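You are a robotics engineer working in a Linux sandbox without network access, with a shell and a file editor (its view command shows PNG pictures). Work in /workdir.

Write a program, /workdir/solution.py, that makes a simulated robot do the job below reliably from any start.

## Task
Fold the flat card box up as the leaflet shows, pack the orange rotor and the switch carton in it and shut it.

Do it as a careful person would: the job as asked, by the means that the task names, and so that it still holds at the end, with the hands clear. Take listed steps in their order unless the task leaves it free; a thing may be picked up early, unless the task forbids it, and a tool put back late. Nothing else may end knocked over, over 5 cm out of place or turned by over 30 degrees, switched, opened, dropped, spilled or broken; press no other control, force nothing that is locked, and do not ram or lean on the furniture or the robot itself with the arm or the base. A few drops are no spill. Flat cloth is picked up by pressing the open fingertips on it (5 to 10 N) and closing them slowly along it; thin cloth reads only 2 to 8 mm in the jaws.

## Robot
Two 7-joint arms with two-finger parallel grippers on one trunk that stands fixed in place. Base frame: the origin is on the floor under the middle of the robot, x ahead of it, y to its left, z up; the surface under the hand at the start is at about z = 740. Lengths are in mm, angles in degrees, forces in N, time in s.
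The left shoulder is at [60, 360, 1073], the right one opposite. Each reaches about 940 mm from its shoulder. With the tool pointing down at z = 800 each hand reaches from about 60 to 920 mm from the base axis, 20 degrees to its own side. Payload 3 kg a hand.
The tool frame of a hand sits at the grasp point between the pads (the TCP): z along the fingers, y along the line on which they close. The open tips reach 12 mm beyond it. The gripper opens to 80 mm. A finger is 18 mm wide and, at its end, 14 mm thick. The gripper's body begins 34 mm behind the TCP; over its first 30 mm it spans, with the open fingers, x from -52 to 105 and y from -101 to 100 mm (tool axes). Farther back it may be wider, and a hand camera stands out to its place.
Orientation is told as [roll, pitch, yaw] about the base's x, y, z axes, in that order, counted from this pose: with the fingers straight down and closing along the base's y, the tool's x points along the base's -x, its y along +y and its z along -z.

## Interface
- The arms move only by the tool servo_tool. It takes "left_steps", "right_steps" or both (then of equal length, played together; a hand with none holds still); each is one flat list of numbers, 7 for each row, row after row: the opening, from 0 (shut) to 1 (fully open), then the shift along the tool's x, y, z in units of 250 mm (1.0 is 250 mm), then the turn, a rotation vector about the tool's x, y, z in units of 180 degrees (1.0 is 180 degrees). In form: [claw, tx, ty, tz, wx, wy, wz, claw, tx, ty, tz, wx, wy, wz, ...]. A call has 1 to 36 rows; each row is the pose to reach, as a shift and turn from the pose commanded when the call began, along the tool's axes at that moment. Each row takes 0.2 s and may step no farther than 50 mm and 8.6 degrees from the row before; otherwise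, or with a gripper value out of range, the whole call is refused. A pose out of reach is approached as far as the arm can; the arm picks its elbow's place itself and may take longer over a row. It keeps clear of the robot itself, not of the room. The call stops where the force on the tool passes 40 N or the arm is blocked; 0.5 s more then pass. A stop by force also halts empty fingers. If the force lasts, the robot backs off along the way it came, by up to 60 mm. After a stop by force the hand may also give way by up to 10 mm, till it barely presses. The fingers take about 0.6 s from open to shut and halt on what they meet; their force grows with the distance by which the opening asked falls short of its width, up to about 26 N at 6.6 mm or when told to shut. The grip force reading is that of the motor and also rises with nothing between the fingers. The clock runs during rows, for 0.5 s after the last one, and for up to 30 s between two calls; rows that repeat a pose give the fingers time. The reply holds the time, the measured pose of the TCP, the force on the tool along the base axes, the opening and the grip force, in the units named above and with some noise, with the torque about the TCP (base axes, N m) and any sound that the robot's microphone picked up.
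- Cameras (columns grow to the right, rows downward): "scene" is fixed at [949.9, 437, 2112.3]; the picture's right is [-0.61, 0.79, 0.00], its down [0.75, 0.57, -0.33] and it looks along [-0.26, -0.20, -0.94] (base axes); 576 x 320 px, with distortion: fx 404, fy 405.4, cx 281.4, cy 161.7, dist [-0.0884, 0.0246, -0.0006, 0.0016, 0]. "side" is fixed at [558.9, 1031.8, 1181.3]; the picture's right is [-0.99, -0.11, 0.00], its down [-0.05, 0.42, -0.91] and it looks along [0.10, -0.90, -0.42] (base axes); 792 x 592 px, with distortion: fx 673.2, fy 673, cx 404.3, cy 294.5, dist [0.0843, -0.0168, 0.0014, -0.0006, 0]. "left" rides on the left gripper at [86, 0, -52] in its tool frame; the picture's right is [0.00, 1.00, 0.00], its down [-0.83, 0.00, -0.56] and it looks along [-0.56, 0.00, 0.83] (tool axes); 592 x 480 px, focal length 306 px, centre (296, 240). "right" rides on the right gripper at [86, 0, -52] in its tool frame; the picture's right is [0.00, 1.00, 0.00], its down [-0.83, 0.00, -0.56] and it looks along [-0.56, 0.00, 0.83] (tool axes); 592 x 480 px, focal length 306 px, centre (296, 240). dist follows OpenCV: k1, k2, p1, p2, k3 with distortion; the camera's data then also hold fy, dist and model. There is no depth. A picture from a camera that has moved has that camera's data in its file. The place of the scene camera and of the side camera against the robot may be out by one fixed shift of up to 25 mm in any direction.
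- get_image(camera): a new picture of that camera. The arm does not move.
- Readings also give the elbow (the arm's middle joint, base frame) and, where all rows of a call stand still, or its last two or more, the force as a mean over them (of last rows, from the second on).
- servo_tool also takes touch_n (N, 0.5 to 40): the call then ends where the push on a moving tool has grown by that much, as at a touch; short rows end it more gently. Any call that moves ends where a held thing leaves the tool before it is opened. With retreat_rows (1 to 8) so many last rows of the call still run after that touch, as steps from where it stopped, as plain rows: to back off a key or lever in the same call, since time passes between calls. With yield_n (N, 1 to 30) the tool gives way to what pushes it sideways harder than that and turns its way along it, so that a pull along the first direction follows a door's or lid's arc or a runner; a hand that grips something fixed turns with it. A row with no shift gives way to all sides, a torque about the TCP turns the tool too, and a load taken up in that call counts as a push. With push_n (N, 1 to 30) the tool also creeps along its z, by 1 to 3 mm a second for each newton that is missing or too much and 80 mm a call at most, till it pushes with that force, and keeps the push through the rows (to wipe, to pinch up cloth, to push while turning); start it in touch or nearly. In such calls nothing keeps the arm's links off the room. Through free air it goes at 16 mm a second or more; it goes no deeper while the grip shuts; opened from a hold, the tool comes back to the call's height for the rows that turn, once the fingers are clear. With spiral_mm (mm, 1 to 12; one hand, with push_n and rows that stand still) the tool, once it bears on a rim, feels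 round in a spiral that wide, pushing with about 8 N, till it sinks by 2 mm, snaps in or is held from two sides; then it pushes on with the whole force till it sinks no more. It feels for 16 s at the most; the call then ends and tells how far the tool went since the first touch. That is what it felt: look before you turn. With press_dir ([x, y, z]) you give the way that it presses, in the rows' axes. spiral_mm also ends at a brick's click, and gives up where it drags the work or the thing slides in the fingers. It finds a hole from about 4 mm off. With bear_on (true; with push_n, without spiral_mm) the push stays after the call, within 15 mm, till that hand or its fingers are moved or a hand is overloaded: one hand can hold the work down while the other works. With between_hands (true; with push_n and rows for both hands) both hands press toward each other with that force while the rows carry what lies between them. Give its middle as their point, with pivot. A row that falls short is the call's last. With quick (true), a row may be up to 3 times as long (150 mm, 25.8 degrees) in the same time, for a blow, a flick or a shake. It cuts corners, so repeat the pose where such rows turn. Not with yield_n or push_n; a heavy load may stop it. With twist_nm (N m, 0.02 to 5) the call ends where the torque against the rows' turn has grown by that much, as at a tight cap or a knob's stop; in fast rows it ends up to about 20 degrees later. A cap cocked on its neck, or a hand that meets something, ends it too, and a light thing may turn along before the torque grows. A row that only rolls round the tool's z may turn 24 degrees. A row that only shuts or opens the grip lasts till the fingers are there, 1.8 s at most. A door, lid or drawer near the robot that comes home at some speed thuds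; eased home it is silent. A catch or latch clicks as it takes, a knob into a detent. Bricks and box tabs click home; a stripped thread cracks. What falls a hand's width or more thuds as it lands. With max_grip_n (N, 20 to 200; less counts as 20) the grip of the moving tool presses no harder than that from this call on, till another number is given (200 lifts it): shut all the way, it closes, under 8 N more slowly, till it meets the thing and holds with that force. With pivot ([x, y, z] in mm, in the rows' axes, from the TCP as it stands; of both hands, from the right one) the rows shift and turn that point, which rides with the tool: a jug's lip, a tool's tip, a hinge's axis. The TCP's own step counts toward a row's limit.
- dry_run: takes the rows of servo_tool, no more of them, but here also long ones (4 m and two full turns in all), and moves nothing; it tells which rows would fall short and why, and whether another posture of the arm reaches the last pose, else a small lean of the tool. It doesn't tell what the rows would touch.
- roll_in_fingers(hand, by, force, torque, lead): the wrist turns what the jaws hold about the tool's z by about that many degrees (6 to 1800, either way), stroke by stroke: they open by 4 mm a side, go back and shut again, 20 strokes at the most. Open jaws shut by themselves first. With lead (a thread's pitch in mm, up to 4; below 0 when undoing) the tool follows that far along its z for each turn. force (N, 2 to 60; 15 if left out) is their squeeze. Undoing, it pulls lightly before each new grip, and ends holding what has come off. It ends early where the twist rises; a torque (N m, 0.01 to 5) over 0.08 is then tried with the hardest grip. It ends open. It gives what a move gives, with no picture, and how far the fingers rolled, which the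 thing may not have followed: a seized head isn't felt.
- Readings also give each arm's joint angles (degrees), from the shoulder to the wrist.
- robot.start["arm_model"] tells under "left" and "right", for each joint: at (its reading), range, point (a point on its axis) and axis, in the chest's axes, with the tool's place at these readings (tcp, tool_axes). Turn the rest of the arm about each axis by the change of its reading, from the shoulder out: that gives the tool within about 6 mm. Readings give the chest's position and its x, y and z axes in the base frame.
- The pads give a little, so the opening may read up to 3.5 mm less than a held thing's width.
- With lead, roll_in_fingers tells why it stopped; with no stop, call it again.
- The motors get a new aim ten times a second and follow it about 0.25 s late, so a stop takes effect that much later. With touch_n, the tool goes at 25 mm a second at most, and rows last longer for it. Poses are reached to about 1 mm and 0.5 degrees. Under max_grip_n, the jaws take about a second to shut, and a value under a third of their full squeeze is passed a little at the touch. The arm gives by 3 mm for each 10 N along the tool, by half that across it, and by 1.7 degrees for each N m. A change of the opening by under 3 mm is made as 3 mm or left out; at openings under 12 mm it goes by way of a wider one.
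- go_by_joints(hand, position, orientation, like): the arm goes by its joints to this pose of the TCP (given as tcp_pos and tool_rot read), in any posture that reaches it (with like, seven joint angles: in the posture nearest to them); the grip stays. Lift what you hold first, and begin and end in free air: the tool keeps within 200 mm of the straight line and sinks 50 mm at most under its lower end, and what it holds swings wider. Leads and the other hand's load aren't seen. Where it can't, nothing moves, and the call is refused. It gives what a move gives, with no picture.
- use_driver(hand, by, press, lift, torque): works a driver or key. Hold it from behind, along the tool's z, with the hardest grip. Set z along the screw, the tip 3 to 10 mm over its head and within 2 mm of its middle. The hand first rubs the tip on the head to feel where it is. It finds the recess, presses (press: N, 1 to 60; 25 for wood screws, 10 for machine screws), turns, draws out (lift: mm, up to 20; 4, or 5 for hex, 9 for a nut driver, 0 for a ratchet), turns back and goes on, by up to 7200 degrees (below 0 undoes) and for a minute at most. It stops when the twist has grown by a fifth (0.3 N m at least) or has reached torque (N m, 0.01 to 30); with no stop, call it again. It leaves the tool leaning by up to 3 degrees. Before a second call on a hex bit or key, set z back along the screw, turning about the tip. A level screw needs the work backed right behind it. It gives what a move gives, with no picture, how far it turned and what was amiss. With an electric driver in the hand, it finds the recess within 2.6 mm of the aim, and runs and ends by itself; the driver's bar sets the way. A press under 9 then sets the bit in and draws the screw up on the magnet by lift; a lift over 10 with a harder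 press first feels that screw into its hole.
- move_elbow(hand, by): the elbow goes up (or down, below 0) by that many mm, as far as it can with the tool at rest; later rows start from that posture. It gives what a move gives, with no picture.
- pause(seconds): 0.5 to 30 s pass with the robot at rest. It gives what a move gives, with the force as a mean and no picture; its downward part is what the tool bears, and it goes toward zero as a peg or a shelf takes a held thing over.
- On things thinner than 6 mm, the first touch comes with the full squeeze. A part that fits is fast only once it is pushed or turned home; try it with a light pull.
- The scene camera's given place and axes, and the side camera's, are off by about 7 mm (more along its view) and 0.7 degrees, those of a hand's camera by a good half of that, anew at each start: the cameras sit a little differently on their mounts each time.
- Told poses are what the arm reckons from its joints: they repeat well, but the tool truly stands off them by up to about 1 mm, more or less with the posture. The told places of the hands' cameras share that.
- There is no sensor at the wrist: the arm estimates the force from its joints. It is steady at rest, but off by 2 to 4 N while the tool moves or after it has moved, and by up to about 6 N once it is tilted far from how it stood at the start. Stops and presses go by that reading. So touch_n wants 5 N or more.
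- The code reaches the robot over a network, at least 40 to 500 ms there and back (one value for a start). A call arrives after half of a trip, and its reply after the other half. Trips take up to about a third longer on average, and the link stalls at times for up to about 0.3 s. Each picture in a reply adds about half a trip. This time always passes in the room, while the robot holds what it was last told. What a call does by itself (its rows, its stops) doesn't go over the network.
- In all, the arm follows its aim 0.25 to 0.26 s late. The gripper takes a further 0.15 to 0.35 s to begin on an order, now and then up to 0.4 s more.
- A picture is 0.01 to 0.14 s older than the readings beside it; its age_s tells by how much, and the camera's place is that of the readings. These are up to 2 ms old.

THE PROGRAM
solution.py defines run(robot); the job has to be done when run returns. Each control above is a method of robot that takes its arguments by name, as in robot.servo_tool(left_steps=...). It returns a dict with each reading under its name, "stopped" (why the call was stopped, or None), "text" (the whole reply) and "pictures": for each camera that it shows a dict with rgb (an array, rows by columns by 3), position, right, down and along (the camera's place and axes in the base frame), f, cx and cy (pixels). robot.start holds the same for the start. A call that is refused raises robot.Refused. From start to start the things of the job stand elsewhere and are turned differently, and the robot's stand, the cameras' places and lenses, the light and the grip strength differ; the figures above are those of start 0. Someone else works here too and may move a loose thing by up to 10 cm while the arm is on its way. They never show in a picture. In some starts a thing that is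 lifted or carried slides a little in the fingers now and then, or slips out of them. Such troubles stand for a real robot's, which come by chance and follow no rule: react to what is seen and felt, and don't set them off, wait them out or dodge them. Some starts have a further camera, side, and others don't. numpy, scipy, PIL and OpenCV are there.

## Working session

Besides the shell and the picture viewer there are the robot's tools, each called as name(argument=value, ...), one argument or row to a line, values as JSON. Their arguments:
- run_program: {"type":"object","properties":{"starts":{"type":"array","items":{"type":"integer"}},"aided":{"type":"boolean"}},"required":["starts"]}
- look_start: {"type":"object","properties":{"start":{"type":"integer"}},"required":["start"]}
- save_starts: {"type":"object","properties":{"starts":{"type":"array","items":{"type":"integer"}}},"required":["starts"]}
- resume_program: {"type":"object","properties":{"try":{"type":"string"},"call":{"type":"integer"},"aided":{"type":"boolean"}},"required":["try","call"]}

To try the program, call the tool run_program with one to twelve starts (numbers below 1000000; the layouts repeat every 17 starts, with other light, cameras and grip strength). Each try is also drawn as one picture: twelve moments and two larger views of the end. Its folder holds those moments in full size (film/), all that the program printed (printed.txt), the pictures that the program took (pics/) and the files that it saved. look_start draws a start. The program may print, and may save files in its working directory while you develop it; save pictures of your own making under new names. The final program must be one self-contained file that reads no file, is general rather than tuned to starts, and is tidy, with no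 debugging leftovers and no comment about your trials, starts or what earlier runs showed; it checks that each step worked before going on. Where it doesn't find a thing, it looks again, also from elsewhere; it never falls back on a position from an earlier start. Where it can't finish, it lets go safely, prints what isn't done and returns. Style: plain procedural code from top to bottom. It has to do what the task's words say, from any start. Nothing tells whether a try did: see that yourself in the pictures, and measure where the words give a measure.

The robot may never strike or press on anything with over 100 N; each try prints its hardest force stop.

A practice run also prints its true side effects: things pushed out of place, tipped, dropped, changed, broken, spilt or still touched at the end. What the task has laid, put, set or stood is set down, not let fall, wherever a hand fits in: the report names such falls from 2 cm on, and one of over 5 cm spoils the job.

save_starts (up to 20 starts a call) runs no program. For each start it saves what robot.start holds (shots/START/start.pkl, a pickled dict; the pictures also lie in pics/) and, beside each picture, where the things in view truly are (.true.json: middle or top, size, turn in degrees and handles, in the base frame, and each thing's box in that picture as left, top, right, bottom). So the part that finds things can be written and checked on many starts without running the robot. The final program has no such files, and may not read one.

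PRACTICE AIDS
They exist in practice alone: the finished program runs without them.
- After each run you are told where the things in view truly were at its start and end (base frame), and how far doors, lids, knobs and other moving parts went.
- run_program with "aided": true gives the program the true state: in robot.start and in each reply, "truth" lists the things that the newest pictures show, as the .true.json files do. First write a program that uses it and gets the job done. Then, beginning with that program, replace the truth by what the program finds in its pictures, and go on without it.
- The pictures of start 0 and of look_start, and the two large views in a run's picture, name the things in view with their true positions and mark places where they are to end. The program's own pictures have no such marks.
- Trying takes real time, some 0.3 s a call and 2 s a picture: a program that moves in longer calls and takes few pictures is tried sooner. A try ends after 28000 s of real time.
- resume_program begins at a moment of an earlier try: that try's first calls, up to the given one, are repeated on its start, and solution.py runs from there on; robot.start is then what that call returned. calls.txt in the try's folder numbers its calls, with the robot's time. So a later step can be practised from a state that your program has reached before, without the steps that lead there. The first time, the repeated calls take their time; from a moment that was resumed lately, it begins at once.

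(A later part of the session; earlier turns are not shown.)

resume_program(
  try="080_start58",
  call=172,
  aided=true,
)

```text
start 58: the program ran to its end; ended at 396 s after 64 calls; force stops 0; side effects: none; picture: runs/083_start58/film.png
truly, at the start (base frame, mm): flat card box middle [670.0, 101.0, 741.0], turned 1.0 degrees; orange rotor middle [851.0, -262.0, 749.0], turned 47.0 degrees; flat card box inside top [670.0, 102.0, 743.0], turned 1.0 degrees; switch carton middle [685.0, -197.0, 749.0], turned -79.0 degrees; flat card box back wall middle [669.0, 214.0, 741.0], turned to -0.0 degrees (shut 90.0, open 0.0); flat card box left back ear middle [551.0, 212.0, 741.0], turned to 0.0 degrees (shut 90.0, open 0.0); flat card box left side middle [552.0, 99.0, 741.0], turned to 0.0 degrees (shut 90.0, open 0.0); flat card box lid middle [668.0, 322.0, 741.0], turned to 0.0 degrees (shut 90.0, open 0.0); flat card box inner wall middle [672.0, -72.0, 741.0], turned to -0.0 degrees (shut 90.0, open 0.0); flat card box left lid wing middle [560.0, 324.0, 741.0], turned to 0.0 degrees (shut 90.0, open 0.0); flat card box right back ear middle [787.0, 215.0, 741.0], turned to 0.0 degrees (shut 90.0, open 0.0); flat card box wall top middle [672.0, -43.0, 741.0], turned to -0.0 degrees (shut 90.0, open 0.0); flat card box right side middle [788.0, 102.0, 741.0], turned to 0.0 degrees (shut 90.0, open 0.0); flat card box right lid wing middle [775.0, 327.0, 741.0], turned to 0.0 degrees (shut 90.0, open 0.0); flat card box front wall middle [672.0, -13.0, 741.0], turned to -0.0 degrees (shut 90.0, open 0.0); flat card box left front ear middle [554.0, -13.0, 741.0], turned to -0.0 degrees (shut 90.0, open 0.0)
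truly, at the end (base frame, mm): flat card box middle [599.0, 149.0, 742.0], turned 1.0 degrees; orange rotor middle [851.0, -262.0, 749.0], turned 47.0 degrees; flat card box inside top [599.0, 151.0, 743.0], turned 1.0 degrees; switch carton middle [685.0, -197.0, 749.0], turned -79.0 degrees; flat card box wall top middle [600.0, 66.0, 795.0], turned to 87.4 degrees (shut 90.0, open 0.0); flat card box front wall middle [600.0, 62.0, 768.0], turned to 89.5 degrees (shut 90.0, open 0.0); flat card box inner wall middle [600.0, 69.0, 769.0], turned to 91.8 degrees (shut 90.0, open 0.0); flat card box left front ear middle [537.0, 65.0, 768.0], turned to 89.6 degrees (shut 90.0, open 0.0); flat card box right front ear middle [662.0, 67.0, 768.0], turned to 89.6 degrees (shut 90.0, open 0.0); flat card box lid middle [596.0, 370.0, 741.0], turned to 0.0 degrees (shut 90.0, open 0.0); flat card box lid flap middle [595.0, 474.0, 742.0], turned to 0.0 degrees (shut 90.0, open 0.0); flat card box left lid wing middle [488.0, 373.0, 742.0], turned to 0.1 degrees (shut 90.0, open 0.0); flat card box right lid wing middle [704.0, 375.0, 742.0], turned to 0.1 degrees (shut 90.0, open 0.0); flat card box left side middle [507.0, 148.0, 768.0], turned to 89.1 degrees (shut 90.0, open 0.0); flat card box right side middle [691.0, 150.0, 768.0], turned to 89.1 degrees (shut 90.0, open 0.0); flat card box back wall middle [597.0, 262.0, 742.0], turned to -0.0 degrees (shut 90.0, open 0.0)
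truly, parts that move: flat card box back wall turns from 90 (shut) to 0 (open) degrees: -0 at the start, -0.1 to 0.4 on the way, -0 at the end; flat card box left back ear turns from 90 (shut) to 0 (open) degrees: 0 at the start, 0 to 91.4 on the way, 88.9 at the end; flat card box left side turns from 90 (shut) to 0 (open) degrees: 0 at the start, 0 to 92 on the way, 89.1 at the end; flat card box lid turns from 90 (shut) to 0 (open) degrees: 0 at the start, 0 to 0.1 on the way, 0 at the end; flat card box inner wall turns from 90 (shut) to 0 (open) degrees: -0 at the start, -0 to 109.2 on the way, 91.8 at the end; flat card box left lid wing turns from 90 (shut) to 0 (open) degrees: 0 at the start, 0 to 0.1 on the way, 0.1 at the end; flat card box right back ear turns from 90 (shut) to 0 (open) degrees: 0 at the start, 0 to 93.6 on the way, 90.9 at the end; flat card box wall top turns from 90 (shut) to 0 (open) degrees: -0 at the start, -0 to 97.2 on the way, 87.4 at the end
Not done: test, and all that follows it.
```

resume_program(
  try="080_start56",
  call=212,
  aided=true,
)

```text
start 56: the program ran to its end; ended at 625 s after 111 calls; force stops 3, the hardest at 46 N; side effects: none; picture: runs/084_start56/film.png
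truly, at the start (base frame, mm): flat card box middle [746.0, 295.0, 741.0], turned 17.0 degrees; orange rotor middle [747.0, -68.0, 749.0], turned -125.0 degrees; flat card box inside top [745.0, 296.0, 743.0], turned 17.0 degrees; switch carton middle [609.0, -36.0, 749.0], turned -30.0 degrees; flat card box left back ear middle [600.0, 368.0, 741.0], turned to 0.0 degrees (shut 90.0, open 0.0); flat card box left lid wing middle [577.0, 478.0, 741.0], turned to 0.0 degrees (shut 90.0, open 0.0); flat card box left side middle [633.0, 260.0, 741.0], turned to 0.0 degrees (shut 90.0, open 0.0); flat card box back wall middle [713.0, 403.0, 741.0], turned to -0.0 degrees (shut 90.0, open 0.0); flat card box lid middle [681.0, 506.0, 741.0], turned to 0.0 degrees (shut 90.0, open 0.0); flat card box lid flap middle [651.0, 605.0, 741.0], turned to 0.0 degrees (shut 90.0, open 0.0); flat card box left front ear middle [666.0, 153.0, 741.0], turned to -0.0 degrees (shut 90.0, open 0.0)
truly, at the end (base frame, mm): flat card box middle [603.0, 149.0, 742.0], turned 1.0 degrees; orange rotor middle [756.0, -87.0, 749.0], turned -125.0 degrees; flat card box inside top [603.0, 151.0, 743.0], turned 1.0 degrees; switch carton middle [659.0, -158.0, 749.0], turned -29.0 degrees; flat card box inner wall middle [605.0, 48.0, 810.0], turned to 24.4 degrees (shut 90.0, open 0.0); flat card box wall top middle [606.0, 30.0, 787.0], turned to 52.8 degrees (shut 90.0, open 0.0); flat card box front wall middle [605.0, 46.0, 762.0], turned to 51.7 degrees (shut 90.0, open 0.0); flat card box left front ear middle [535.0, 62.0, 774.0], turned to 86.7 degrees (shut 90.0, open 0.0); flat card box right front ear middle [675.0, 66.0, 775.0], turned to 87.6 degrees (shut 90.0,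 open 0.0); flat card box lid middle [597.0, 370.0, 741.0], turned to 0.0 degrees (shut 90.0, open 0.0); flat card box lid flap middle [595.0, 474.0, 742.0], turned to 0.0 degrees (shut 90.0, open 0.0); flat card box left lid wing middle [489.0, 371.0, 742.0], turned to 0.1 degrees (shut 90.0, open 0.0); flat card box right lid wing middle [705.0, 376.0, 742.0], turned to 0.1 degrees (shut 90.0, open 0.0); flat card box left side middle [505.0, 146.0, 767.0], turned to 75.7 degrees (shut 90.0, open 0.0); flat card box right side middle [701.0, 151.0, 767.0], turned to 75.1 degrees (shut 90.0, open 0.0); flat card box back wall middle [600.0, 262.0, 741.0], turned to -0.0 degrees (shut 90.0, open 0.0)
truly, parts that move: flat card box left back ear turns from 90 (shut) to 0 (open) degrees: 0 at the start, -1.2 to 169.5 on the way, 87.6 at the end; flat card box left lid wing turns from 90 (shut) to 0 (open) degrees: 0 at the start, 0 to 0.1 on the way, 0.1 at the end; flat card box left side turns from 90 (shut) to 0 (open) degrees: 0 at the start, -0.1 to 135.2 on the way, 75.7 at the end; flat card box back wall turns from 90 (shut) to 0 (open) degrees: -0 at the start, -0.1 to 0.3 on the way, -0 at the end; flat card box lid turns from 90 (shut) to 0 (open) degrees: 0 at the start, -0.1 to 0.1 on the way, 0 at the end; flat card box lid flap turns from 90 (shut) to 0 (open) degrees: 0 at the start, 0 to 0 on the way, 0 at the end; flat card box left front ear turns from 90 (shut) to 0 (open) degrees: -0 at the start, -1.2 to 162.3 on the way, 86.7 at the end; flat card box front wall turns from 90 (shut) to 0 (open) degrees: -0 at the start, -0 to 90.5 on the way, 51.7 at the end
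folding and locking the front wall: stopped in row 5 (left hand): the force on the tool passed its limit at 40 N
folding and locking the front wall: stopped in row 10 (right hand): the force on the tool passed its limit at 40 N
folding and locking the front wall: stopped in row 3 (right hand): the force on the tool passed its limit at 46 N
Not done: folding and locking the front wall, and all that follows it.
```

```bash
cd /workdir; dev/RR 083_start58 1 32; dev/RR 084_start56 1 44 | grep -v creep
```

```text
hold L(-6 2 20) R -1 -218 110.8 F 2 -1 1 | 0 -1 y0 Ns=74 Fs=74 NF=85 FF=85 NB=89 FB=91 wt=15 iw=3
l0 L(-5 2 19) R 0 -205 6.3 F 2 -5 1 | 0 -1 y0 
l70 L(-3 3 19) R 1 -95 89.9 F 2 -2 2 | 1 0 y0 fw=71 wt=37 iw=12
== creasfrontwall box 598 145 0.5 e 0.2 0.4 0.3 Ns=74/74 Fs=73/74 NF=85/85 FF=85/85 NB=89/89 FB=91/91 fw=36/33 wt=-0/18 iw=18
ears held L(-5 -1 24) R -1 -214 131.0 F 3 3 0 | 0 0 y0 Ns=92 Fs=91 FF=86 fw=32
l0 L(-3 0 24) R 0 -202 40.9 F 2 0 -1 w42 | 1 0 y0 NF=88
l85 L(-2 1 23) R 0 -96 76.6 F 4 -3 2 w41 | 1 0 y0 NF=90 FF=90 fw=90 wt=31 iw=9
psi25 L(-3 1 23) R 0 -78 60.8 F 2 -4 2 w41 | 1 0 y0 wt=52 iw=13
B z30 w38 L(-3 1 23) R 1 -69 34.1 F 3 -2 5 w39 | 1 0 y0 wt=79 iw=46
 >> row 5 (right hand): the held thing left the tool
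B z24 w30 L(-3 0 30) R 1 -73 27.0 F 2 -3 8 w30 | 2 1 y0 Fs=92 FB=92 wt=95
 >> row 6 (right hand): the held thing left the tool
B z15 w27 L(6 1 28) R 0 -73 16.0 F 4 -3 2 w27 | 3 3 y0 NB=91 FB=94 fw=89 wt=97 iw=59
B z14 w22 L(0 0 0) R 0 -75 14.5 F 1 -1 3 w24 | 1 2 y1 Ns=91 Fs=90 NB=89 FB=91 wt=96 iw=64
B z14 w17 L(0 0 0) R 0 -78 15.0 F 1 -2 3 w22 | 1 0 y1 Ns=89 wt=90 iw=73
B z13 w13 L(0 0 0) R 0 -79 14.8 F 1 1 4 w20 | 1 0 y1 Fs=89 wt=86 iw=78
B z8 w13 L(0 0 0) R 0 -79 14.8 F -2 -1 14 w20 | 1 0 y1 wt=84 iw=80
z15 w13.0 L(0 0 0) R 0 -80 15.1 F 1 -1 3 w19 | 1 -1 y1 NF=91 FF=91 fw=90 wt=79 iw=88
z15 w7.5 L(0 0 0) R 0 -80 15.1 F 1 -1 2 w19 | 1 -1 y1 iw=88
z0 w7.5 L(0 0 0) R 1 -79 14.1 F -7 -7 28 w18 | 2 0 y1 wt=76 iw=91
z1 w13.0 L(0 0 0) R 1 -79 14.1 F -5 -7 27 w18 | 2 0 y1 
z-1 w13.0 L(0 0 0) R 2 -79 13.3 F -5 -7 29 w18 | 2 0 y1 iw=92
z15 w13.0 L(0 0 0) R -1 -80 14.5 F 2 0 0 w16 | 0 1 y1 NF=90 FF=90 fw=89 wt=74 iw=98
z15 w6.0 L(0 0 0) R 0 -80 14.8 F 2 -1 1 w10 | 0 3 y1 wt=69 iw=109
 >> heard: click, click
z0 w6.0 L(0 0 0) R 1 -79 10.4 F -4 -3 20 w10 | 1 4 y1 wt=80 iw=100
palm 0 L(1 1 1) R 0 -78 9.7 F -3 -1 18 w16 | 1 4 y1 fw=90 wt=87 iw=92
== foldiandlockifrontwall box 599 150 1.0 e 0.0 0.3 0.3 Ns=88/89 Fs=89/89 NF=83/90 FF=85/90 fw=87/90 wt=98/87 iw=91/92 
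hold L(-3 1 18) R 0 -218 110.4 F -1 1 0 | 0 1 y1 Ns=74 Fs=73 NF=87 FF=89 NB=88 FB=90
 table -0.0 sag -0.5 L(-2 1 18) R 0 -216 0.5 F -2 -1 3 | 0 1 y1 
c55 L(-3 4 19) R 1 -187 46.1 F 3 -6 3 | 0 2 y1 wt=35 iw=20
rest L(-3 4 18) R 0 -222 19.6 F -1 2 -1 | 1 2 y1 wt=14 iw=6
== turniupfrontstrip box 598 146 1.7 e -0.0 -1.2 0.4 Ns=74/74 Fs=73/73 NF=87/87 FF=88/89 NB=89/88 FB=90/90 wt=23/14 iw=-3/6 
hold L(-7 1 20) R 1 -218 109.7 F 0 1 1 | 0 1 y1 
l0 L(-7 0 19) R 1 -203 5.4 F -2 -3 1 | 1 1 y1 
l70 L(-6 0 19) R 1 -96 89.3 F 2 1 3 | 1 1 y1 fw=72 wt=32 iw=16
== creasfrontwall box 599 147 1.7 e -0.2 -0.6 0.4 fw=36/34 wt=17/15 
ears held L(-6 1 20) R 1 -214 130.1 F -2 1 -1 | 0 0 y1 Ns=92 Fs=88 NB=87
l0 L(-5 1 20) R 1 -203 39.8 F 0 1 -1 w42 | 0 0 y1 NF=88
l85 L(-5 2 19) R 0 -96 76.8 F 1 0 1 w42 | 1 0 y1 NF=90 FF=90 fw=90 wt=27 iw=12
psi25 L(-4 0 18) R 1 -79 60.5 F 0 -2 4 w42 | 1 0 y1 wt=49 iw=16
 >> row 5 (right hand): the held thing left the tool
B z30 w38 L(-2 1 25) R 1 -68 34.2 F -1 -2 5 w39 | 1 1 y1 Fs=92 wt=88 iw=36
 >> row 5 (left hand): the force on the tool passed its limit at 40 N 
trouble L(0 -1 7) R 3 -74 27.4 F -1 3 2 w30 | 1 3 y1 Ns=91 Fs=90 NB=90 FB=94 wt=97 iw=50
== foldiandlockifrontwall box 600 148 1.8 e 0.0 -0.7 0.4 NF=76/87 FF=77/87 fw=52/52 wt=3/53 iw=77/24 
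ears held L(-4 1 19) R -1 -214 129.0 F 1 2 0 | 0 0 y1 Ns=92 Fs=91 FF=88
l0 L(-4 1 19) R -1 -202 39.1 F 0 1 2 w42 | 0 0 y1 NF=89
l85 L(-3 0 18) R -1 -96 75.7 F -1 2 2 w42 | 1 0 y1 fw=59 wt=60 iw=26
psi25 L(-1 0 19) R -1 -79 65.4 F -4 -4 15 w42 | 1 0 y1 fw=65 wt=86
 >> row 10 (right hand): the force on the tool passed its limit at 40 N 
trouble L(-2 0 8) R 0 -68 58.9 F -2 -1 5 w42 | 1 0 y1 Ns=91 Fs=90 NB=87 FB=89 fw=70 wt=81
== foldiandlockifrontwall box 601 148 1.9 e 0.0 -0.5 0.5 wt=6/53 
ears held L(-4 -2 19) R -1 -214 129.4 F -1 1 -1 | 0 1 y1 Ns=92 Fs=91 FF=88 FB=89
l0 L(-3 -1 19) R 0 -202 39.7 F 0 2 0 w42 | 1 1 y1 NF=89
l85 L(-5 0 20) R -1 -95 77.0 F 0 2 0 w42 | 1 1 y1 NB=87 fw=58 wt=60 iw=26
psi25 L(-3 0 19) R -1 -78 65.8 F -4 -4 15 w41 | 1 1 y1 fw=64 wt=86
 >> row 3 (right hand): the force on the tool passed its limit at 46 N 
trouble L(-3 1 8) R 1 -69 57.5 F -2 -1 4 w44 | 2 1 y1 Ns=91 Fs=90 FB=88 fw=67 wt=82 iw=28
== foldiandlockifrontwall box 603 148 1.9 e -0.1 -0.6 0.4 FF=81/88 
```

```bash
cd /workdir && ls src dev && wc -l src/*.py && cat mk && cat src/extra.py
```

```text
dev:
D
F
L
R
RR
S
arm.py
b_truth.py
chk.py
ed.py
kin.py
lay.py
lib.py
m.png
m0.png
m1.png
mk
mock.py
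mont.py
ortho.py
peek.py
sides
src_bak_081
steps.py
steps_055.py
summ.py
vis.py

src:
a_core.py
b_model.py
b_vision.py
c_steps.py
d_items.py
extra.py
z_dev.py
  265 src/a_core.py
  345 src/b_model.py
  109 src/b_vision.py
  523 src/c_steps.py
  248 src/d_items.py
    2 src/extra.py
   95 src/z_dev.py
 1587 total
#!/usr/bin/env python3
# mk truth|vision [run call]
import sys,glob,re
kind=sys.argv[1]
parts=['a_core','b_model','b_vision','c_steps','d_items']
s='\n'.join(open('/workdir/src/%s.py'%p).read() for p in parts)
if len(sys.argv)>2 and sys.argv[2]=='final':
    s='\n'.join(l[4:].replace('  #undent','') if l.endswith('#undent') else l for l in s.split('\n') if not l.endswith('#dev'))
else:
    s+=open('/workdir/src/z_dev.py').read()
    tab={}
    for arg in sys.argv[2:]:
        t,c=arg.split(':'); d='/workdir/runs/'+t
        l=[l for l in open(d+'/states.txt') if l.startswith(c+' ')][0]
        clock=[float(x.split()[1]) for x in open(d+'/calls.txt') if x.split()[0]==c][0]
        tab[clock]='(%s, %s)'%(c,l.split(' ',1)[1].strip())
    s+='\nfrom numpy import array\nRESUMES={%s}\n'%', '.join('%s: %s'%kv for kv in tab.items())
    import os
    if os.path.exists('/workdir/src/extra.py'): s+=open('/workdir/src/extra.py').read()
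open('/workdir/solution.py','w').write(s)
compile(s,'s','exec')

def fold_lid(): raise GiveUp('test')
```

```bash
cd /workdir && cat src/a_core.py
```

```text
"""Fold the flat card box up, pack the rotor and the switch carton in it, and shut it.

Units are mm, degrees and N. Most points are given in the box frame: its origin
lies on the table under the middle of the box's floor, U runs across the box away
from the robot, V toward the lid and Z up. "Near" and "far" are -U and +U.
"""
import itertools
import re

import cv2
import numpy as np
from scipy.spatial.transform import Rotation

TABLE = 740.0
U, V, Z = np.eye(3)
HANDS = ('left', 'right')
SIGN = {'left': 1, 'right': -1}
SHOULDER = {'left': np.array([60.0, 360.0, 1073.0]), 'right': np.array([60.0, -360.0, 1073.0])}
DOWN = np.diag([-1.0, 1.0, -1.0])   # fingers down, closing along V
TIP = (0, 0, 12)                    # points of the tool: between the fingertips,
HEEL = (9, 0, 12)                   # the tips' edge on the camera's side
TOE = (-9, 0, 12)                   # and their edge on the other side
ELBOW_OUT = [-50, 22, 60, 138, -25, 45, -62]    # a posture of the left arm that leaves room for the right

S = {}                              # what is known of the robot and the box


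class Trouble(Exception):
    """A move did not go as planned; the step may be tried again."""


class GiveUp(Exception):
    """The job cannot be finished."""


# ---------------------------------------------------------------- geometry

def cos_sin(angle):
    return np.cos(np.radians(angle)), np.sin(np.radians(angle))


def turn(axis, angle):
    return cv2.Rodrigues(np.radians(angle) * np.asarray(axis, float))[0]


def ray(angle):
    """Unit vector at this angle from V toward Z."""
    return np.array([0.0, *cos_sin(angle)])


def along(lean=0):
    """Fingers down and closing along V, their tips swung toward +V by lean."""
    return turn(U, lean) @ DOWN


def across(hand, lean=0):
    """Fingers down and closing along U, the hand leaning toward its own arm."""
    return turn(U, -SIGN[hand] * lean) @ turn(Z, -SIGN[hand] * 90) @ DOWN


def flank(rot, toward):
    """The tip corner of shut fingers that leads when they move this way."""
    return (9, 12 * np.sign(rot[:, 1] @ toward), 12)


def set_box(x, y, yaw):
    S['box'] = np.array([x, y, yaw], float)
    S['origin'], S['axes'] = np.array([x, y, TABLE]), turn(Z, yaw)


def in_box(point):
    return S['axes'].T @ (np.asarray(point, float) - S['origin'])


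def place(point, rot, tip=TIP, width=None):
    """Waypoint that puts a point of the tool at a point of the base frame."""
    return np.asarray(point, float) - rot @ np.asarray(tip, float), rot, width


def pose(point, rot, tip=TIP, width=None):
    """Waypoint that puts a point of the tool at a point of the box frame."""
    return place(S['origin'] + S['axes'] @ np.asarray(point, float), S['axes'] @ rot, tip, width)


def stretch(waypoint):
    """How far the right wrist's centre is from its shoulder at this waypoint; 715 mm is the arm's limit."""
    fingers = waypoint[1][:, 2]
    arm = waypoint[0] - 207 * fingers - SHOULDER['right']
    return np.hypot(arm @ fingers, np.linalg.norm(np.cross(arm, fingers)) - 88)


# ---------------------------------------------------------------- moving

def note(reply):
    if 'left_tcp_pos' in reply:
        S['reply'] = reply
    S['clicks'] += sum(line.count('click') for line in reply['text'].split('\n') if 'heard' in line)
    dev_note(reply)  #dev
    return reply


def measured(hand):
    reply = S['reply']
    rot = Rotation.from_euler('xyz', reply[hand + '_tool_rot'], degrees=True).as_matrix() @ DOWN
    return np.array(reply[hand + '_tcp_pos'], float), rot


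def opening(hand):
    return S['reply'][hand + '_gripper_width']


def is_off_aim(hand):
    (position, rot), aim = measured(hand), S['aim'][hand]
    return np.linalg.norm(position - aim[0]) > 2.5 or np.abs(rot - aim[1]).max() > 0.025


def aim_at_measured(hand):
    S['aim'][hand] = (*measured(hand), S['aim'][hand][2])


def tare(hand):
    S['tare'][hand] = np.array(S['reply'][hand + '_wrist_force'], float)


def force(hand):
    """Force on the tool since the last tare, along the box's axes."""
    return S['axes'].T @ (np.array(S['reply'][hand + '_wrist_force']) - S['tare'][hand])


def split(plans, step):
    """Cut the hands' waypoints into rows that the robot accepts, in step with each other."""
    now = {hand: S['aim'][hand] for hand in plans}
    tracks = {hand: [] for hand in plans}
    for i in range(max(len(plan) for plan in plans.values())):
        legs, count = {}, 1
        for hand, plan in plans.items():
            goal = [old if new is None else new for old, new in zip(now[hand], plan[min(i, len(plan) - 1)])]
            shift = goal[0] - now[hand][0]
            twist = Rotation.from_matrix(now[hand][1].T @ goal[1]).as_rotvec()
            count = max(count, np.linalg.norm(shift) / step, np.degrees(np.linalg.norm(twist)) / 8)
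            legs[hand], now[hand] = (now[hand][0], now[hand][1], shift, twist, goal[2]), tuple(goal)
        count = int(np.ceil(count - 1e-6))
        for hand, (start, rot, shift, twist, width) in legs.items():
            for part in np.arange(1, count + 1) / count:
                tracks[hand].append((start + part * shift, rot @ Rotation.from_rotvec(part * twist).as_matrix(), width))
    return tracks


def as_rows(hand, track):
    start, axes, _ = S['aim'][hand]
    rows = []
    for position, rot, width in track:
        rows += [width / 80, *(axes.T @ (position - start) / 250), *(Rotation.from_matrix(axes.T @ rot).as_rotvec() / np.pi)]
    return [float(value) for value in rows]


def go(left=None, right=None, step=40.0, hold=0, **options):
    """Move one or both hands through waypoints (position, axes, opening; None keeps one)."""
    plans = {hand: plan if isinstance(plan, list) else [plan]
             for hand, plan in zip(HANDS, (left, right)) if plan is not None}
    tracks = {hand: track + track[-1:] * hold for hand, track in split(plans, step).items()}
    for first in range(0, max(len(track) for track in tracks.values()), 36):
        rows = {hand + '_steps': as_rows(hand, track[first:first + 36]) for hand, track in tracks.items()}
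        reply = note(S['robot'].servo_tool(**rows, **options))
        if reply['stopped']:
            found = re.search(r'row (\d+)', reply['stopped'])
            done = first + (int(found.group(1)) - 1 if found else 0)
            rest = {hand: tracks[hand][done:] if hand in tracks else [S['aim'][hand]] for hand in HANDS}
            S['aim'] = {hand: (*measured(hand), rest[hand][0][2]) for hand in HANDS}
            if 'held thing left' not in reply['stopped']:
                raise Trouble(reply['stopped'].split(' (the readings')[0])
            return go(**rest, **options)    # springy card left the fingers: go on, and restore the other hand's push
        S['aim'].update({hand: track[first:first + 36][-1] for hand, track in tracks.items()})
        short = [hand for hand in tracks if hand + ' hand out of reach' in reply['text'] and is_off_aim(hand)]
        for hand in short:
            aim_at_measured(hand)
        if short:
            raise Trouble('a pose is out of reach')


def move(hand, plan, **options):
    go(**{hand: plan}, **options)


def shift(hand, by, width=None, **options):
    move(hand, (S['aim'][hand][0] + S['axes'] @ np.asarray(by, float), None, width), **options)


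def set_jaws(hand, width, hold=3, **options):
    move(hand, (None, None, width), hold=hold, **options)


def raised(hand, height):
    """Waypoint straight above where the hand is aimed, at least this high over the table."""
    position = S['aim'][hand][0].copy()
    position[2] = max(position[2], TABLE + height)
    return position, S['aim'][hand][1], None


def press(hand, point, rot, tip, newtons):
    """Set the tool down on a point of the box and bear on it with this force."""
    point = np.asarray(point, float)
    move(hand, pose(point + 6 * Z, rot, tip), step=20, hold=2)
    tare(hand)
    move(hand, pose(point - newtons / 6 * Z - newtons / 14 * U, rot, tip), step=3, hold=1)
    bear(hand, newtons)


def bear(hand, newtons):
    """Raise or lower a hand that touches until it bears this force."""
    for _ in range(5):
        excess = force(hand)[2] - newtons
        if abs(excess) < 3:
            return
        shift(hand, [0, 0, np.clip(excess / 3.4, -3, 3)], step=2, hold=1)
    if force(hand)[2] < newtons / 3:
        raise Trouble('the %s hand finds nothing to bear on' % hand)


def within_reach(waypoint):
    """This waypoint of the right hand, drawn toward its shoulder as far as it takes."""
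    position, rot, width = waypoint
    while stretch((position, rot)) > 690:
        position = position + 0.01 * (SHOULDER['right'] - position) * [1, 1, 0]
    return position, rot, width


def home_pose(hand):
    if hand == 'left':
        return pose([0, 255, 190], across(hand), width=80)
    return within_reach(pose([0, -125, 190], across(hand), width=80))


def elbow_out():
    """How far the left elbow stands outside the upright plane through its shoulder and its hand."""
    reach = np.cross(Z, measured('left')[0] - SHOULDER['left'])
    return (np.array(S['reply']['left_elbow']) - SHOULDER['left']) @ reach / np.linalg.norm(reach)


def lift_hands(height):
    """Raise both hands to at least this height; they rise together, since one may stand over the other."""
    heights = {hand: S['aim'][hand][0][2] - TABLE for hand in HANDS}
    rise = height - min(heights.values())
    go(**{hand: raised(hand, min(heights[hand] + rise, height + 90)) for hand in HANDS}, step=25)


def go_home():
    """Lift both hands off the work and bring them to where their cameras see the whole box."""
    lift_hands(130)
    go(**{hand: home_pose(hand) for hand in HANDS}, hold=1)
    st('home out %.0f' % elbow_out())  #dev
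    for hand in filter(is_off_aim, HANDS):
        log('offaim', hand, measured(hand)[0] - S['aim'][hand][0])  #dev
        aim_at_measured(hand)
    if elbow_out() < -50:
        position, rot, _ = S['aim']['left']
        angles = Rotation.from_matrix(rot @ DOWN.T).as_euler('xyz', degrees=True)
        try:
            note(S['robot'].go_by_joints(hand='left', position=position.tolist(), orientation=angles.tolist(), like=ELBOW_OUT))
        except S['robot'].Refused:
            log('refused elbow')  #dev
            return
        aim_at_measured('left')
        st('elbow')  #dev
```

```bash
cd /workdir && cat src/c_steps.py | head -420
```

```text
# ---------------------------------------------------------------- steps

def attempt(what, done, action, chains=(), loose=(), tries=3):
    """Do a step, and do it again until the cameras show that it has worked; see fit_box for chains and loose."""
    for _ in range(tries):
        if done():
            return
        try:
            action()
        except Trouble as trouble:
            print('%s: %s' % (what, trouble))
            log('TROUBLE', what, str(trouble)[:90]); st('trouble')  #dev
            let_go()
        look(chains, loose)
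        stage(what)  #dev
    if not done():
        raise GiveUp(what)


def let_go():
    """Take the load off both hands and free what they pinch."""
    go(**{hand: (measured(hand)[0] + 3 * Z, measured(hand)[1], min(80, opening(hand) + 14)) for hand in HANDS}, hold=4)


def hold_down(hand, u, v, lean=20, width=80):
    """Pin the card to the table with both fingertips."""
    move(hand, pose([u, v, 40], across(hand, lean), HEEL, width))
    press(hand, [u, v, 3], across(hand, lean), HEEL, 21)
    st('hold')  #dev


def drag_blank(x, y):
    """Slide the blank under the fingertips to this place and square it to the robot, with both hands if both reach it."""
    spots = {'left': ([0, 240], 40), 'right': ([-45, -170], 24)}
    if front_bend() > 9 or stretch(pose([-45, -170, 3], across('right', 10))) > 690:
        spots = {'left': ([0, 20], 80)}
        x += 120 * max(0, cos_sin(S['box'][2])[1])
    go(**{'right': place([x, min(y, S['box'][1]) - 200, TABLE + 200], across('right')),
          **{hand: pose([*spot, 70], across(hand, 10), HEEL, width) for hand, (spot, width) in spots.items()}})
    for hand, (spot, _) in spots.items():
        press(hand, [*spot, 3], across(hand, 10), HEEL, 11)
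    st('drag0')  #dev
    tips = {hand: S['aim'][hand][0] + S['aim'][hand][1] @ HEEL for hand in spots}
    set_box(x, y, 0)
    ends = {}
    for hand, (spot, _) in spots.items():
        way = [*spot, 0] - in_box(tips[hand]) * [1, 1, 0]
        height = tips[hand][2] - TABLE + 0.6 * way[0] / max(np.linalg.norm(way), 3)
        ends[hand] = pose([*spot, height] + np.clip(0.12 * way, -15, 15), across(hand, 10), HEEL)
    go(**ends, step=7, hold=2)
    st('drag1')  #dev
    go(**{hand: raised(hand, 28) for hand in spots}, step=5)


def blank_lies_at(x, y, slack=1):
    return np.all(np.abs(S['box'] - [x, y, 0]) < slack * np.array([8, 12, 2.5]))


def keep_in_place():
    """Clear the way again, and bring the blank back if it has been pushed well away from where both hands reach it."""
    clear_items(30)
    attempt('bringing the blank back', lambda: blank_lies_at(*S['work'], 2.5), lambda: drag_blank(*S['work']), tries=4)


def catch_edge(hand, at, outward, grip, step=3.0):
    """Slide a fingertip along the table against a flat panel's edge until it grips it.

    at(d, z) is the waypoint with the finger d outside the edge; returns the last d and z.
    """
    move(hand, at(8, 12), step=20)
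    move(hand, at(8, 4), step=4, hold=1)
    sag = S['aim'][hand][0][2] - measured(hand)[0][2]
    move(hand, at(8, sag - 2), step=0.8, hold=1)
    table = sag - 2 + measured(hand)[0][2] - S['aim'][hand][0][2]
    dig = 0.2 if outward @ U < 0 else 0.8     # a tip that slides away from the robot jams if it presses
    d, z = 5.0, float(np.clip(table, -0.7, 1.5)) + sag - dig
    move(hand, at(d, z), step=1.5, hold=1)
    tare(hand)
    st(' table %.1f sag %.1f' % (table, sag))  #dev
    for d in np.arange(2 - step, -13, -step):
        move(hand, at(d, z), step=1.5, hold=1)
        st(' creep d%.0f z%.1f' % (d, z))  #dev
        if force(hand) @ outward > grip and d < -2:
            break
    return d, z


def side_pose(hand, u, z, width=None):
    """The left hand works the far side, the right hand the near one."""
    sign, rot = SIGN[hand], across(hand, 20)
    return pose([sign * u, sign * 20, z], rot, flank(rot, -sign * U), width)


def lift_side(hand):
    """Start a side's crease: lift its edge by friction while the other hand pins the floor."""
    sign, other = SIGN[hand], HANDS[hand == 'left']
    keep_in_place()
    go(**{other: [pose([-sign * 10, -sign * 45, z], across(other, 20), HEEL, 80) for z in (90, 40)],
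          hand: [side_pose(hand, 149, z, 0) for z in (90, 25)]})
    hold_down(other, -sign * 10, -sign * 45)
    d, z = catch_edge(hand, lambda d, z: side_pose(hand, 145 + d, z), sign * U, 8)
    arc = []
    for a in (2, 4, 7, 10, 14, 18, 22, 26, 30, 35, 40, 45, 50, 55, 60, 65):
        c, s = cos_sin(a)
        arc.append(side_pose(hand, 91.5 + 53.5 * c + 1.5 * s + d * np.interp(a, [30, 70], [1, 0.6]),
                             z + 53.5 * s - np.interp(a, [30, 70], [0, 3])))
    move(hand, arc, hold=1)
    st('a65')  #dev
    shift(hand, [sign * 35, 0, 3], step=6)


def crease_sides():
    """Push both sides over toward each other, well past upright, since they spring back."""
    def both(u, z, width=None):
        return {hand: side_pose(hand, u, z, width) for hand in HANDS}

    def arc(angles):
        points = []
        for a in angles:
            c, s = cos_sin(a)
            u, z = (53.5 * c, 53.5 * s - 10.5) if a <= 90 else (43 * c, 43 * s)
            points.append(both(91.5 + u + 1.5 * s - np.interp(a, [30, 60], [0, 2]), 1.5 + z - 1.5 * c))
        return {hand: [point[hand] for point in points] for hand in HANDS}

    keep_in_place()
    go(**both(152, 90, 0))
    go(**both(152, 17), step=25)
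    go(**both(140, 17), step=4)
    go(**arc([*range(35, 121, 5), 124, 128, 132, 136]), hold=12)
    st('q136')  #dev
    go(**arc(range(130, 89, -8)))
    go(**both(125, 46), step=8)


def ear_name(end, sign):
    return side_name(sign) + end + ' ear'


def fold_ear(end, sign):
    """Swing an ear inward, then pinch it flat against its side so that it stays square."""
    hand, flat = 'right' if end == 'front' else 'left', angle(ear_name(end, sign)) < 45
    squeeze = 16 if end == 'front' and flat else 11
    sag = 27 * cos_sin(angle(side_name(sign) + 'side'))[0]

    def at(inward, beyond, width=56, z=21):
        return pose([sign * (91.5 - inward), SIGN[hand] * (83 + beyond), z], across(hand), width=width)

    keep_in_place()
    if end == 'front':
        hold_down('left', 0, 165)
    else:
        hold_down('right', 0, -165, lean=8)
    if flat:
        move(hand, at(-sag, 46, 80, 90))
        move(hand, [at(-sag, 46, 80), at(4, 46)], step=20, hold=1)
        move(hand, [at(35 + 46 * cos_sin(a)[1], 46 * cos_sin(a)[0]) for a in range(-20, 101, 10)], hold=1)
        st('swung')  #dev
        move(hand, [at(77, 66), at(7, 66)], step=20)
    else:
        move(hand, at(7, 66, z=90))
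        move(hand, at(7, 66), step=25)
    move(hand, [at(7, 30), at(12, 10), at(10, -10), at(4, -22)], step=8, hold=1)
    move(hand, at(12, -28, 40), hold=2)
    move(hand, at(squeeze / 2 - 1.5, -30, squeeze), hold=4)
    st('pinch')  #dev
    move(hand, at(10, -28, 46), hold=3)
    move(hand, [at(10, -10, 46), at(10, 30, 46)], step=10)


def hold_sides_upright():
    """Press the back ears down and draw them together: that squares the sides and pins the box."""
    def at(z, width):
        return pose([0, 85, z], across('left', 17), width=width)

    move('left', at(100, 80))
    move('left', at(70, 80), step=20, hold=2)
    tare('left')
    z = 55.0
    move('left', at(z, 80), step=2, hold=1)
    for width in (74, 68, 62, 56, 52):
        z += np.clip((force('left')[2] - 14) / 3.4, -3, 2)
        move('left', at(z, width), step=1.5, hold=3)
    bear('left', 22)
    st('ears held')  #dev


def behind(v, z, lean=0, width=0):
    """The right hand's leading finger pushes toward the lid with its back at this point."""
    return pose([0, v, z], along(lean), (0, width / 2 + (14 if width else 12), 12), width)


def astride(z, width, v=-88, lean=0):
    """The right hand stands over the front wall, its outer finger's pad on the wall's face."""
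    return pose([0, v, z], along(lean), (0, -width / 2, 12), width)


def strip_edge(wall, top, inner):
    """Where (v, z) the free edge of the front strip is at these angles of its three creases."""
    c, s = cos_sin(np.cumsum([wall, top, inner]))
    lengths = [53.1, 6.9, 51.5]
    return np.array([-86.5 - c @ lengths - 1.5 * s[2], 1.5 + s @ lengths - 1.5 * c[2]])


def pin_floor():
    """Hold the floor down between the sides, or it would rise with the front strip."""
    keep_in_place()
    go(left=pose([0, 15, 110], across('left', 12), HEEL, 40), right=behind(-206, 110))
    hold_down('left', 0, 15, 12, 40)


def curl_front():
    """Turn the front strip's edge up by friction, until it stays far enough off the table to get under it."""
    def at(a, push):
        c, s = cos_sin(a / 2)
        return behind(*strip_edge(0, a - min(a / 2, 14), min(a / 2, 14)) + (push * c, z - push * s), -2)

    pin_floor()
    d, z = catch_edge('right', lambda d, z: behind(-198 - d, z, -2), -V, 7, step=2)
    move('right', [at(a, -d) for a in (2, 4, 7, 10, 14, 18, 22, 26, 30, 35, 40, 45, 50, 55)], hold=1)
    st('c55')  #dev
    move('right', [at(a, -d * (a - 20) / 30) for a in range(50, 19, -6)])
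    move('right', behind(-210, 20), hold=1)
    st('rest')  #dev


def lift_front(first, last, width):
    """Get under the edge of the front strip and push the wall up along its arc, from one angle to the other."""
    def at(a, push):
        load = min(a, 8 + 0.43 * a, 28)
        v, z = strip_edge(a, 17 + 0.6 * load, 0.5 * load)
        c, s = cos_sin(a + 17 + 1.1 * load)
        return behind(v + push + min(4, 12 * c / s), max(z - 12, 9), 18, width)

    move('right', at(first, -14), step=15)
    move('right', at(first, 2), step=4, hold=1)
    st('l0')  #dev
    move('right', [at(a, 3) for a in np.linspace(first + 2, last, 24)], hold=2)
    st('l%d' % last)  #dev


def loosen_front():
    """Crease the front wall with the floor pinned, so that it comes up easily when only the ears are held."""
    pin_floor()
    lift_front(0, 70, 0)
    shift('right', [0, -100, -10], step=10)


def roll_front_over():
    """Lift the strip with open jaws and roll its inner wall over the ears."""
    def over(a, radius, lean):
        return behind(*(np.array([0, -85.5, 54.6]) + radius * ray(a) + 1.5 * ray(a + 90))[1:], lean, 42)

    lift_front(18, 85, 42)
    bear('left', 22)
    move('right', [over(45, 43, 22), over(25, 45, 26)], step=5, hold=1)
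    st('psi25')  #dev


def gather_front():
    """Bring a front wall that was rolled over before, and has sprung back, between the jaws."""
    move('right', astride(100, 80, -145, 30))
    move('right', astride(30, 80, -140, 30), step=15)
    move('right', [astride(1.5 + 45 * cos_sin(a)[1], 80, -88 - 45 * cos_sin(a)[0], 30) for a in range(40, 91, 10)], step=8, hold=1)
    move('right', [astride(46, width, -89, 26) for width in np.repeat(range(77, 41, -7), 2)], hold=1)
    st('gathered')  #dev


def lock_tabs():
    """Slide down astride the double wall and close it under the palm until its tabs click home."""
    bear('left', 18)
    move('right', [astride(46, 42, -89, 20), astride(43, 42, -88, 14), astride(37, 42, -87.5, 8)], step=3, hold=1)
    for z, width, lean in ((30, 38, 4), (24, 30, 0), (15, 27, 0)):
        move('right', astride(z, width, -87, lean), step=3, hold=2)
        st('B z%d w%d' % (z, width))  #dev
    shift('left', [0, 0, 30], step=4)
    shift('left', [0, 60, 30])
    for z, width in ((14, 22), (14, 17), (13, 13), (8, 13)):
        move('right', astride(z, width, -87), step=3, hold=3)
        st('B z%d w%d' % (z, width))  #dev
    for width in (7.5, 6, 8.5, 5):
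        for z, jaws in ((15, 13), (15, width), (0, width), (1, 13), (-1, 13)):
            if S['clicks'] < 2:
                move('right', pose([0, -81, z], DOWN, width=jaws), step=2, hold=4)
                st('z%d w%.1f' % (z, jaws))  #dev
    if S['clicks'] >= 2:
        set_jaws('right', 16, hold=4)
        move('right', pose([0, -81, 15], DOWN), step=3, hold=1)
        move('right', pose([0, -81, 0], DOWN), step=2, hold=3)
        st('palm 0')  #dev
    move('right', pose([0, -81, 16], DOWN), step=4)
    set_jaws('right', 70, hold=4)


def front_bend():
    return sum(map(angle, FRONT))


def fold_front():
    attempt('turning up the front strip', lambda: front_bend() > 9, curl_front, [FRONT])
    attempt('creasing the front wall', lambda: strip_edge(*map(angle, FRONT))[1] > 55, loosen_front, [FRONT])
    keep_in_place()
    S['clicks'] = 0
    go(left=pose([0, 85, 110], across('left', 17), width=80), right=behind(-202, 130))
    hold_sides_upright()
    if front_bend() < 140:
        roll_front_over()
    else:
        gather_front()
    lock_tabs()


def front_is_locked():
    """The double wall stands square, and its tabs were heard to click home."""
    return abs(angle('front wall') - 90) < 8 and abs(angle('wall top') + angle('inner wall') - 180) < 25 and S['clicks'] > 0


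def fold_over(rot, tip, crease, outward, top, rest):
    """Fold a 45 mm panel of the lid from its rest angle to top, with the left hand's shut fingers."""
    def at(out, z):
        return pose(np.asarray(crease) + out * outward + z * Z, rot, tip, 0)

    def by_edge(a, push, z):
        c, s = cos_sin(a)
        return at(45 * c + 1.5 * s + push, z + 45 * s)

    def by_face(a):
        c, s = cos_sin(a)
        radius = np.interp(a, [60, 100], [38, 36])
        if a <= 90:
            return at(45 * c + 1.5 * s - np.interp(a, [30, 70, 90], [bite, 2, 0]), max(1, 45 * s - 45 + radius))
        return at(radius * c + 1.5 * s, 1.5 + radius * s - 1.5 * c)

    bite = 4
    move('left', at(49, 62))
    if rest < 8:
        d, z = catch_edge('left', lambda d, z: at(45 + d, z), outward, 10, step=2)
        move('left', [by_edge(a, d, z) for a in (2, 4, 7, 10, 14, 18, 22, 26, 30)], hold=1)
        st('a30')  #dev
        move('left', [by_edge(24, d / 2, z), by_edge(18, 0, z), by_edge(12, 6, z)], hold=1)
        rest, bite = 9, max(4, -d - 3)      # the lid may have slid away under the push
    low = max(1.0, 45 * cos_sin(rest)[1] - 7)
    move('left', [at(50, low + 4), at(49, low)], step=20)
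    move('left', by_face(rest), step=3, hold=1)
    move('left', [by_face(a) for a in [*np.arange(rest + 3, min(top, 90), 5), *np.arange(top, 90, -8)[::-1], top]], hold=3)
    st('top')  #dev
    if top > 90:
        move('left', [by_face(a) for a in np.linspace(top - 10, 80, 6)])
    shift('left', 30 * outward, step=8)
    move('left', [raised('left', 75), pose([0, 350, 130], rot)])


def lid_hold_lean():
    """The least lean with which the right hand reaches the lid over the tray, or None."""
    leans = [lean for lean in range(18, 25, 2) if stretch(pose([0, 162, 3], across('right', lean), HEEL)) < 699]
    return leans[0] if leans else None


def tray_is_in_reach():
    """The right hand reaches the lid, and the near wing overhangs the table's edge."""
    wing = S['origin'] + S['axes'] @ (262 * V)
    return lid_hold_lean() and abs(S['box'][2]) < 6 and -22 < wing[0] - S['work'][0] < 12


def slide_tray():
    """Pull the tray by its front wall to where both hands reach the lid."""
    x, y = S['work']
    reachable = SHOULDER['right'][1] + np.sqrt(770 ** 2 - (x - SHOULDER['right'][0]) ** 2) - 102
    go(left=pose([0, 230, 190], across('left')), right=pose([0, -83, 120], DOWN, width=36))
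    move('right', pose([0, -83, 24], DOWN), step=20)
    set_jaws('right', 0, hold=5)
    set_box(x, min(y, reachable), 0)
    move('right', pose([0, -83, 24], DOWN), step=8, hold=2)
    set_jaws('right', 30)


def hold_lid(rot):
    attempt('sliding the tray within reach', tray_is_in_reach, slide_tray)
    lean = lid_hold_lean()
    go(left=pose([0, 340, 130], rot, width=0), right=pose([0, 162, 130], across('right', lean), HEEL, 50))
    hold_down('right', 0, 162, lean, 50)


def fold_wing(sign):
    rot = across('left', 20)
    hold_lid(rot)
    fold_over(rot, flank(rot, -sign * U), [sign * 87, 270, 0], sign * U, 172, angle(side_name(sign) + 'wing'))


def fold_flap():
    """The flap is creased only a little past square: its spring is what keeps the lid shut."""
    rest = angle('flap')
    hold_lid(across('left', 10))
    if rest < 25:
        move('left', pose([0, 370, 110], across('left')))
        fold_over(DOWN, (0, -12, 12), [0, 302.4, 0], V, 70, rest)
        move('left', pose([0, 370, 110], across('left', 10)))
        rest = 34
    fold_over(across('left', 10), TOE, [0, 302.4, 0], V, 108, rest)


def on_lid(wall, lid, distance, outside=1.5):
    """Point on the lid's outer face, this far from its crease, at these two hinge angles."""
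    return np.array([0, 86.5, 1.5]) + 53 * ray(wall) + distance * ray(wall + lid) + outside * ray(wall + lid - 90)


def hold_front():
    """Pin the tray by the top of its front wall, leaning clear of the lid."""
    move('right', pose([0, -84, 100], across('right', 45), HEEL, 0))
    press('right', [0, -84, 56], across('right', 45), HEEL, 20)
    st('anchor')  #dev


def raise_back_wall():
    """Pinch the flap and swing the lid up by it, so that the back wall's crease holds it off the table."""
    def at(wall, lid, flap, radius=24, width=0, aside=0):
        a = wall + lid + flap
        return pose(on_lid(wall, lid, 162.9, 0) + radius * ray(a) + aside * ray(a - 90), along(a - 90), width=width)

    move('left', pose([0, 330, 170], across('left'), width=36))
```

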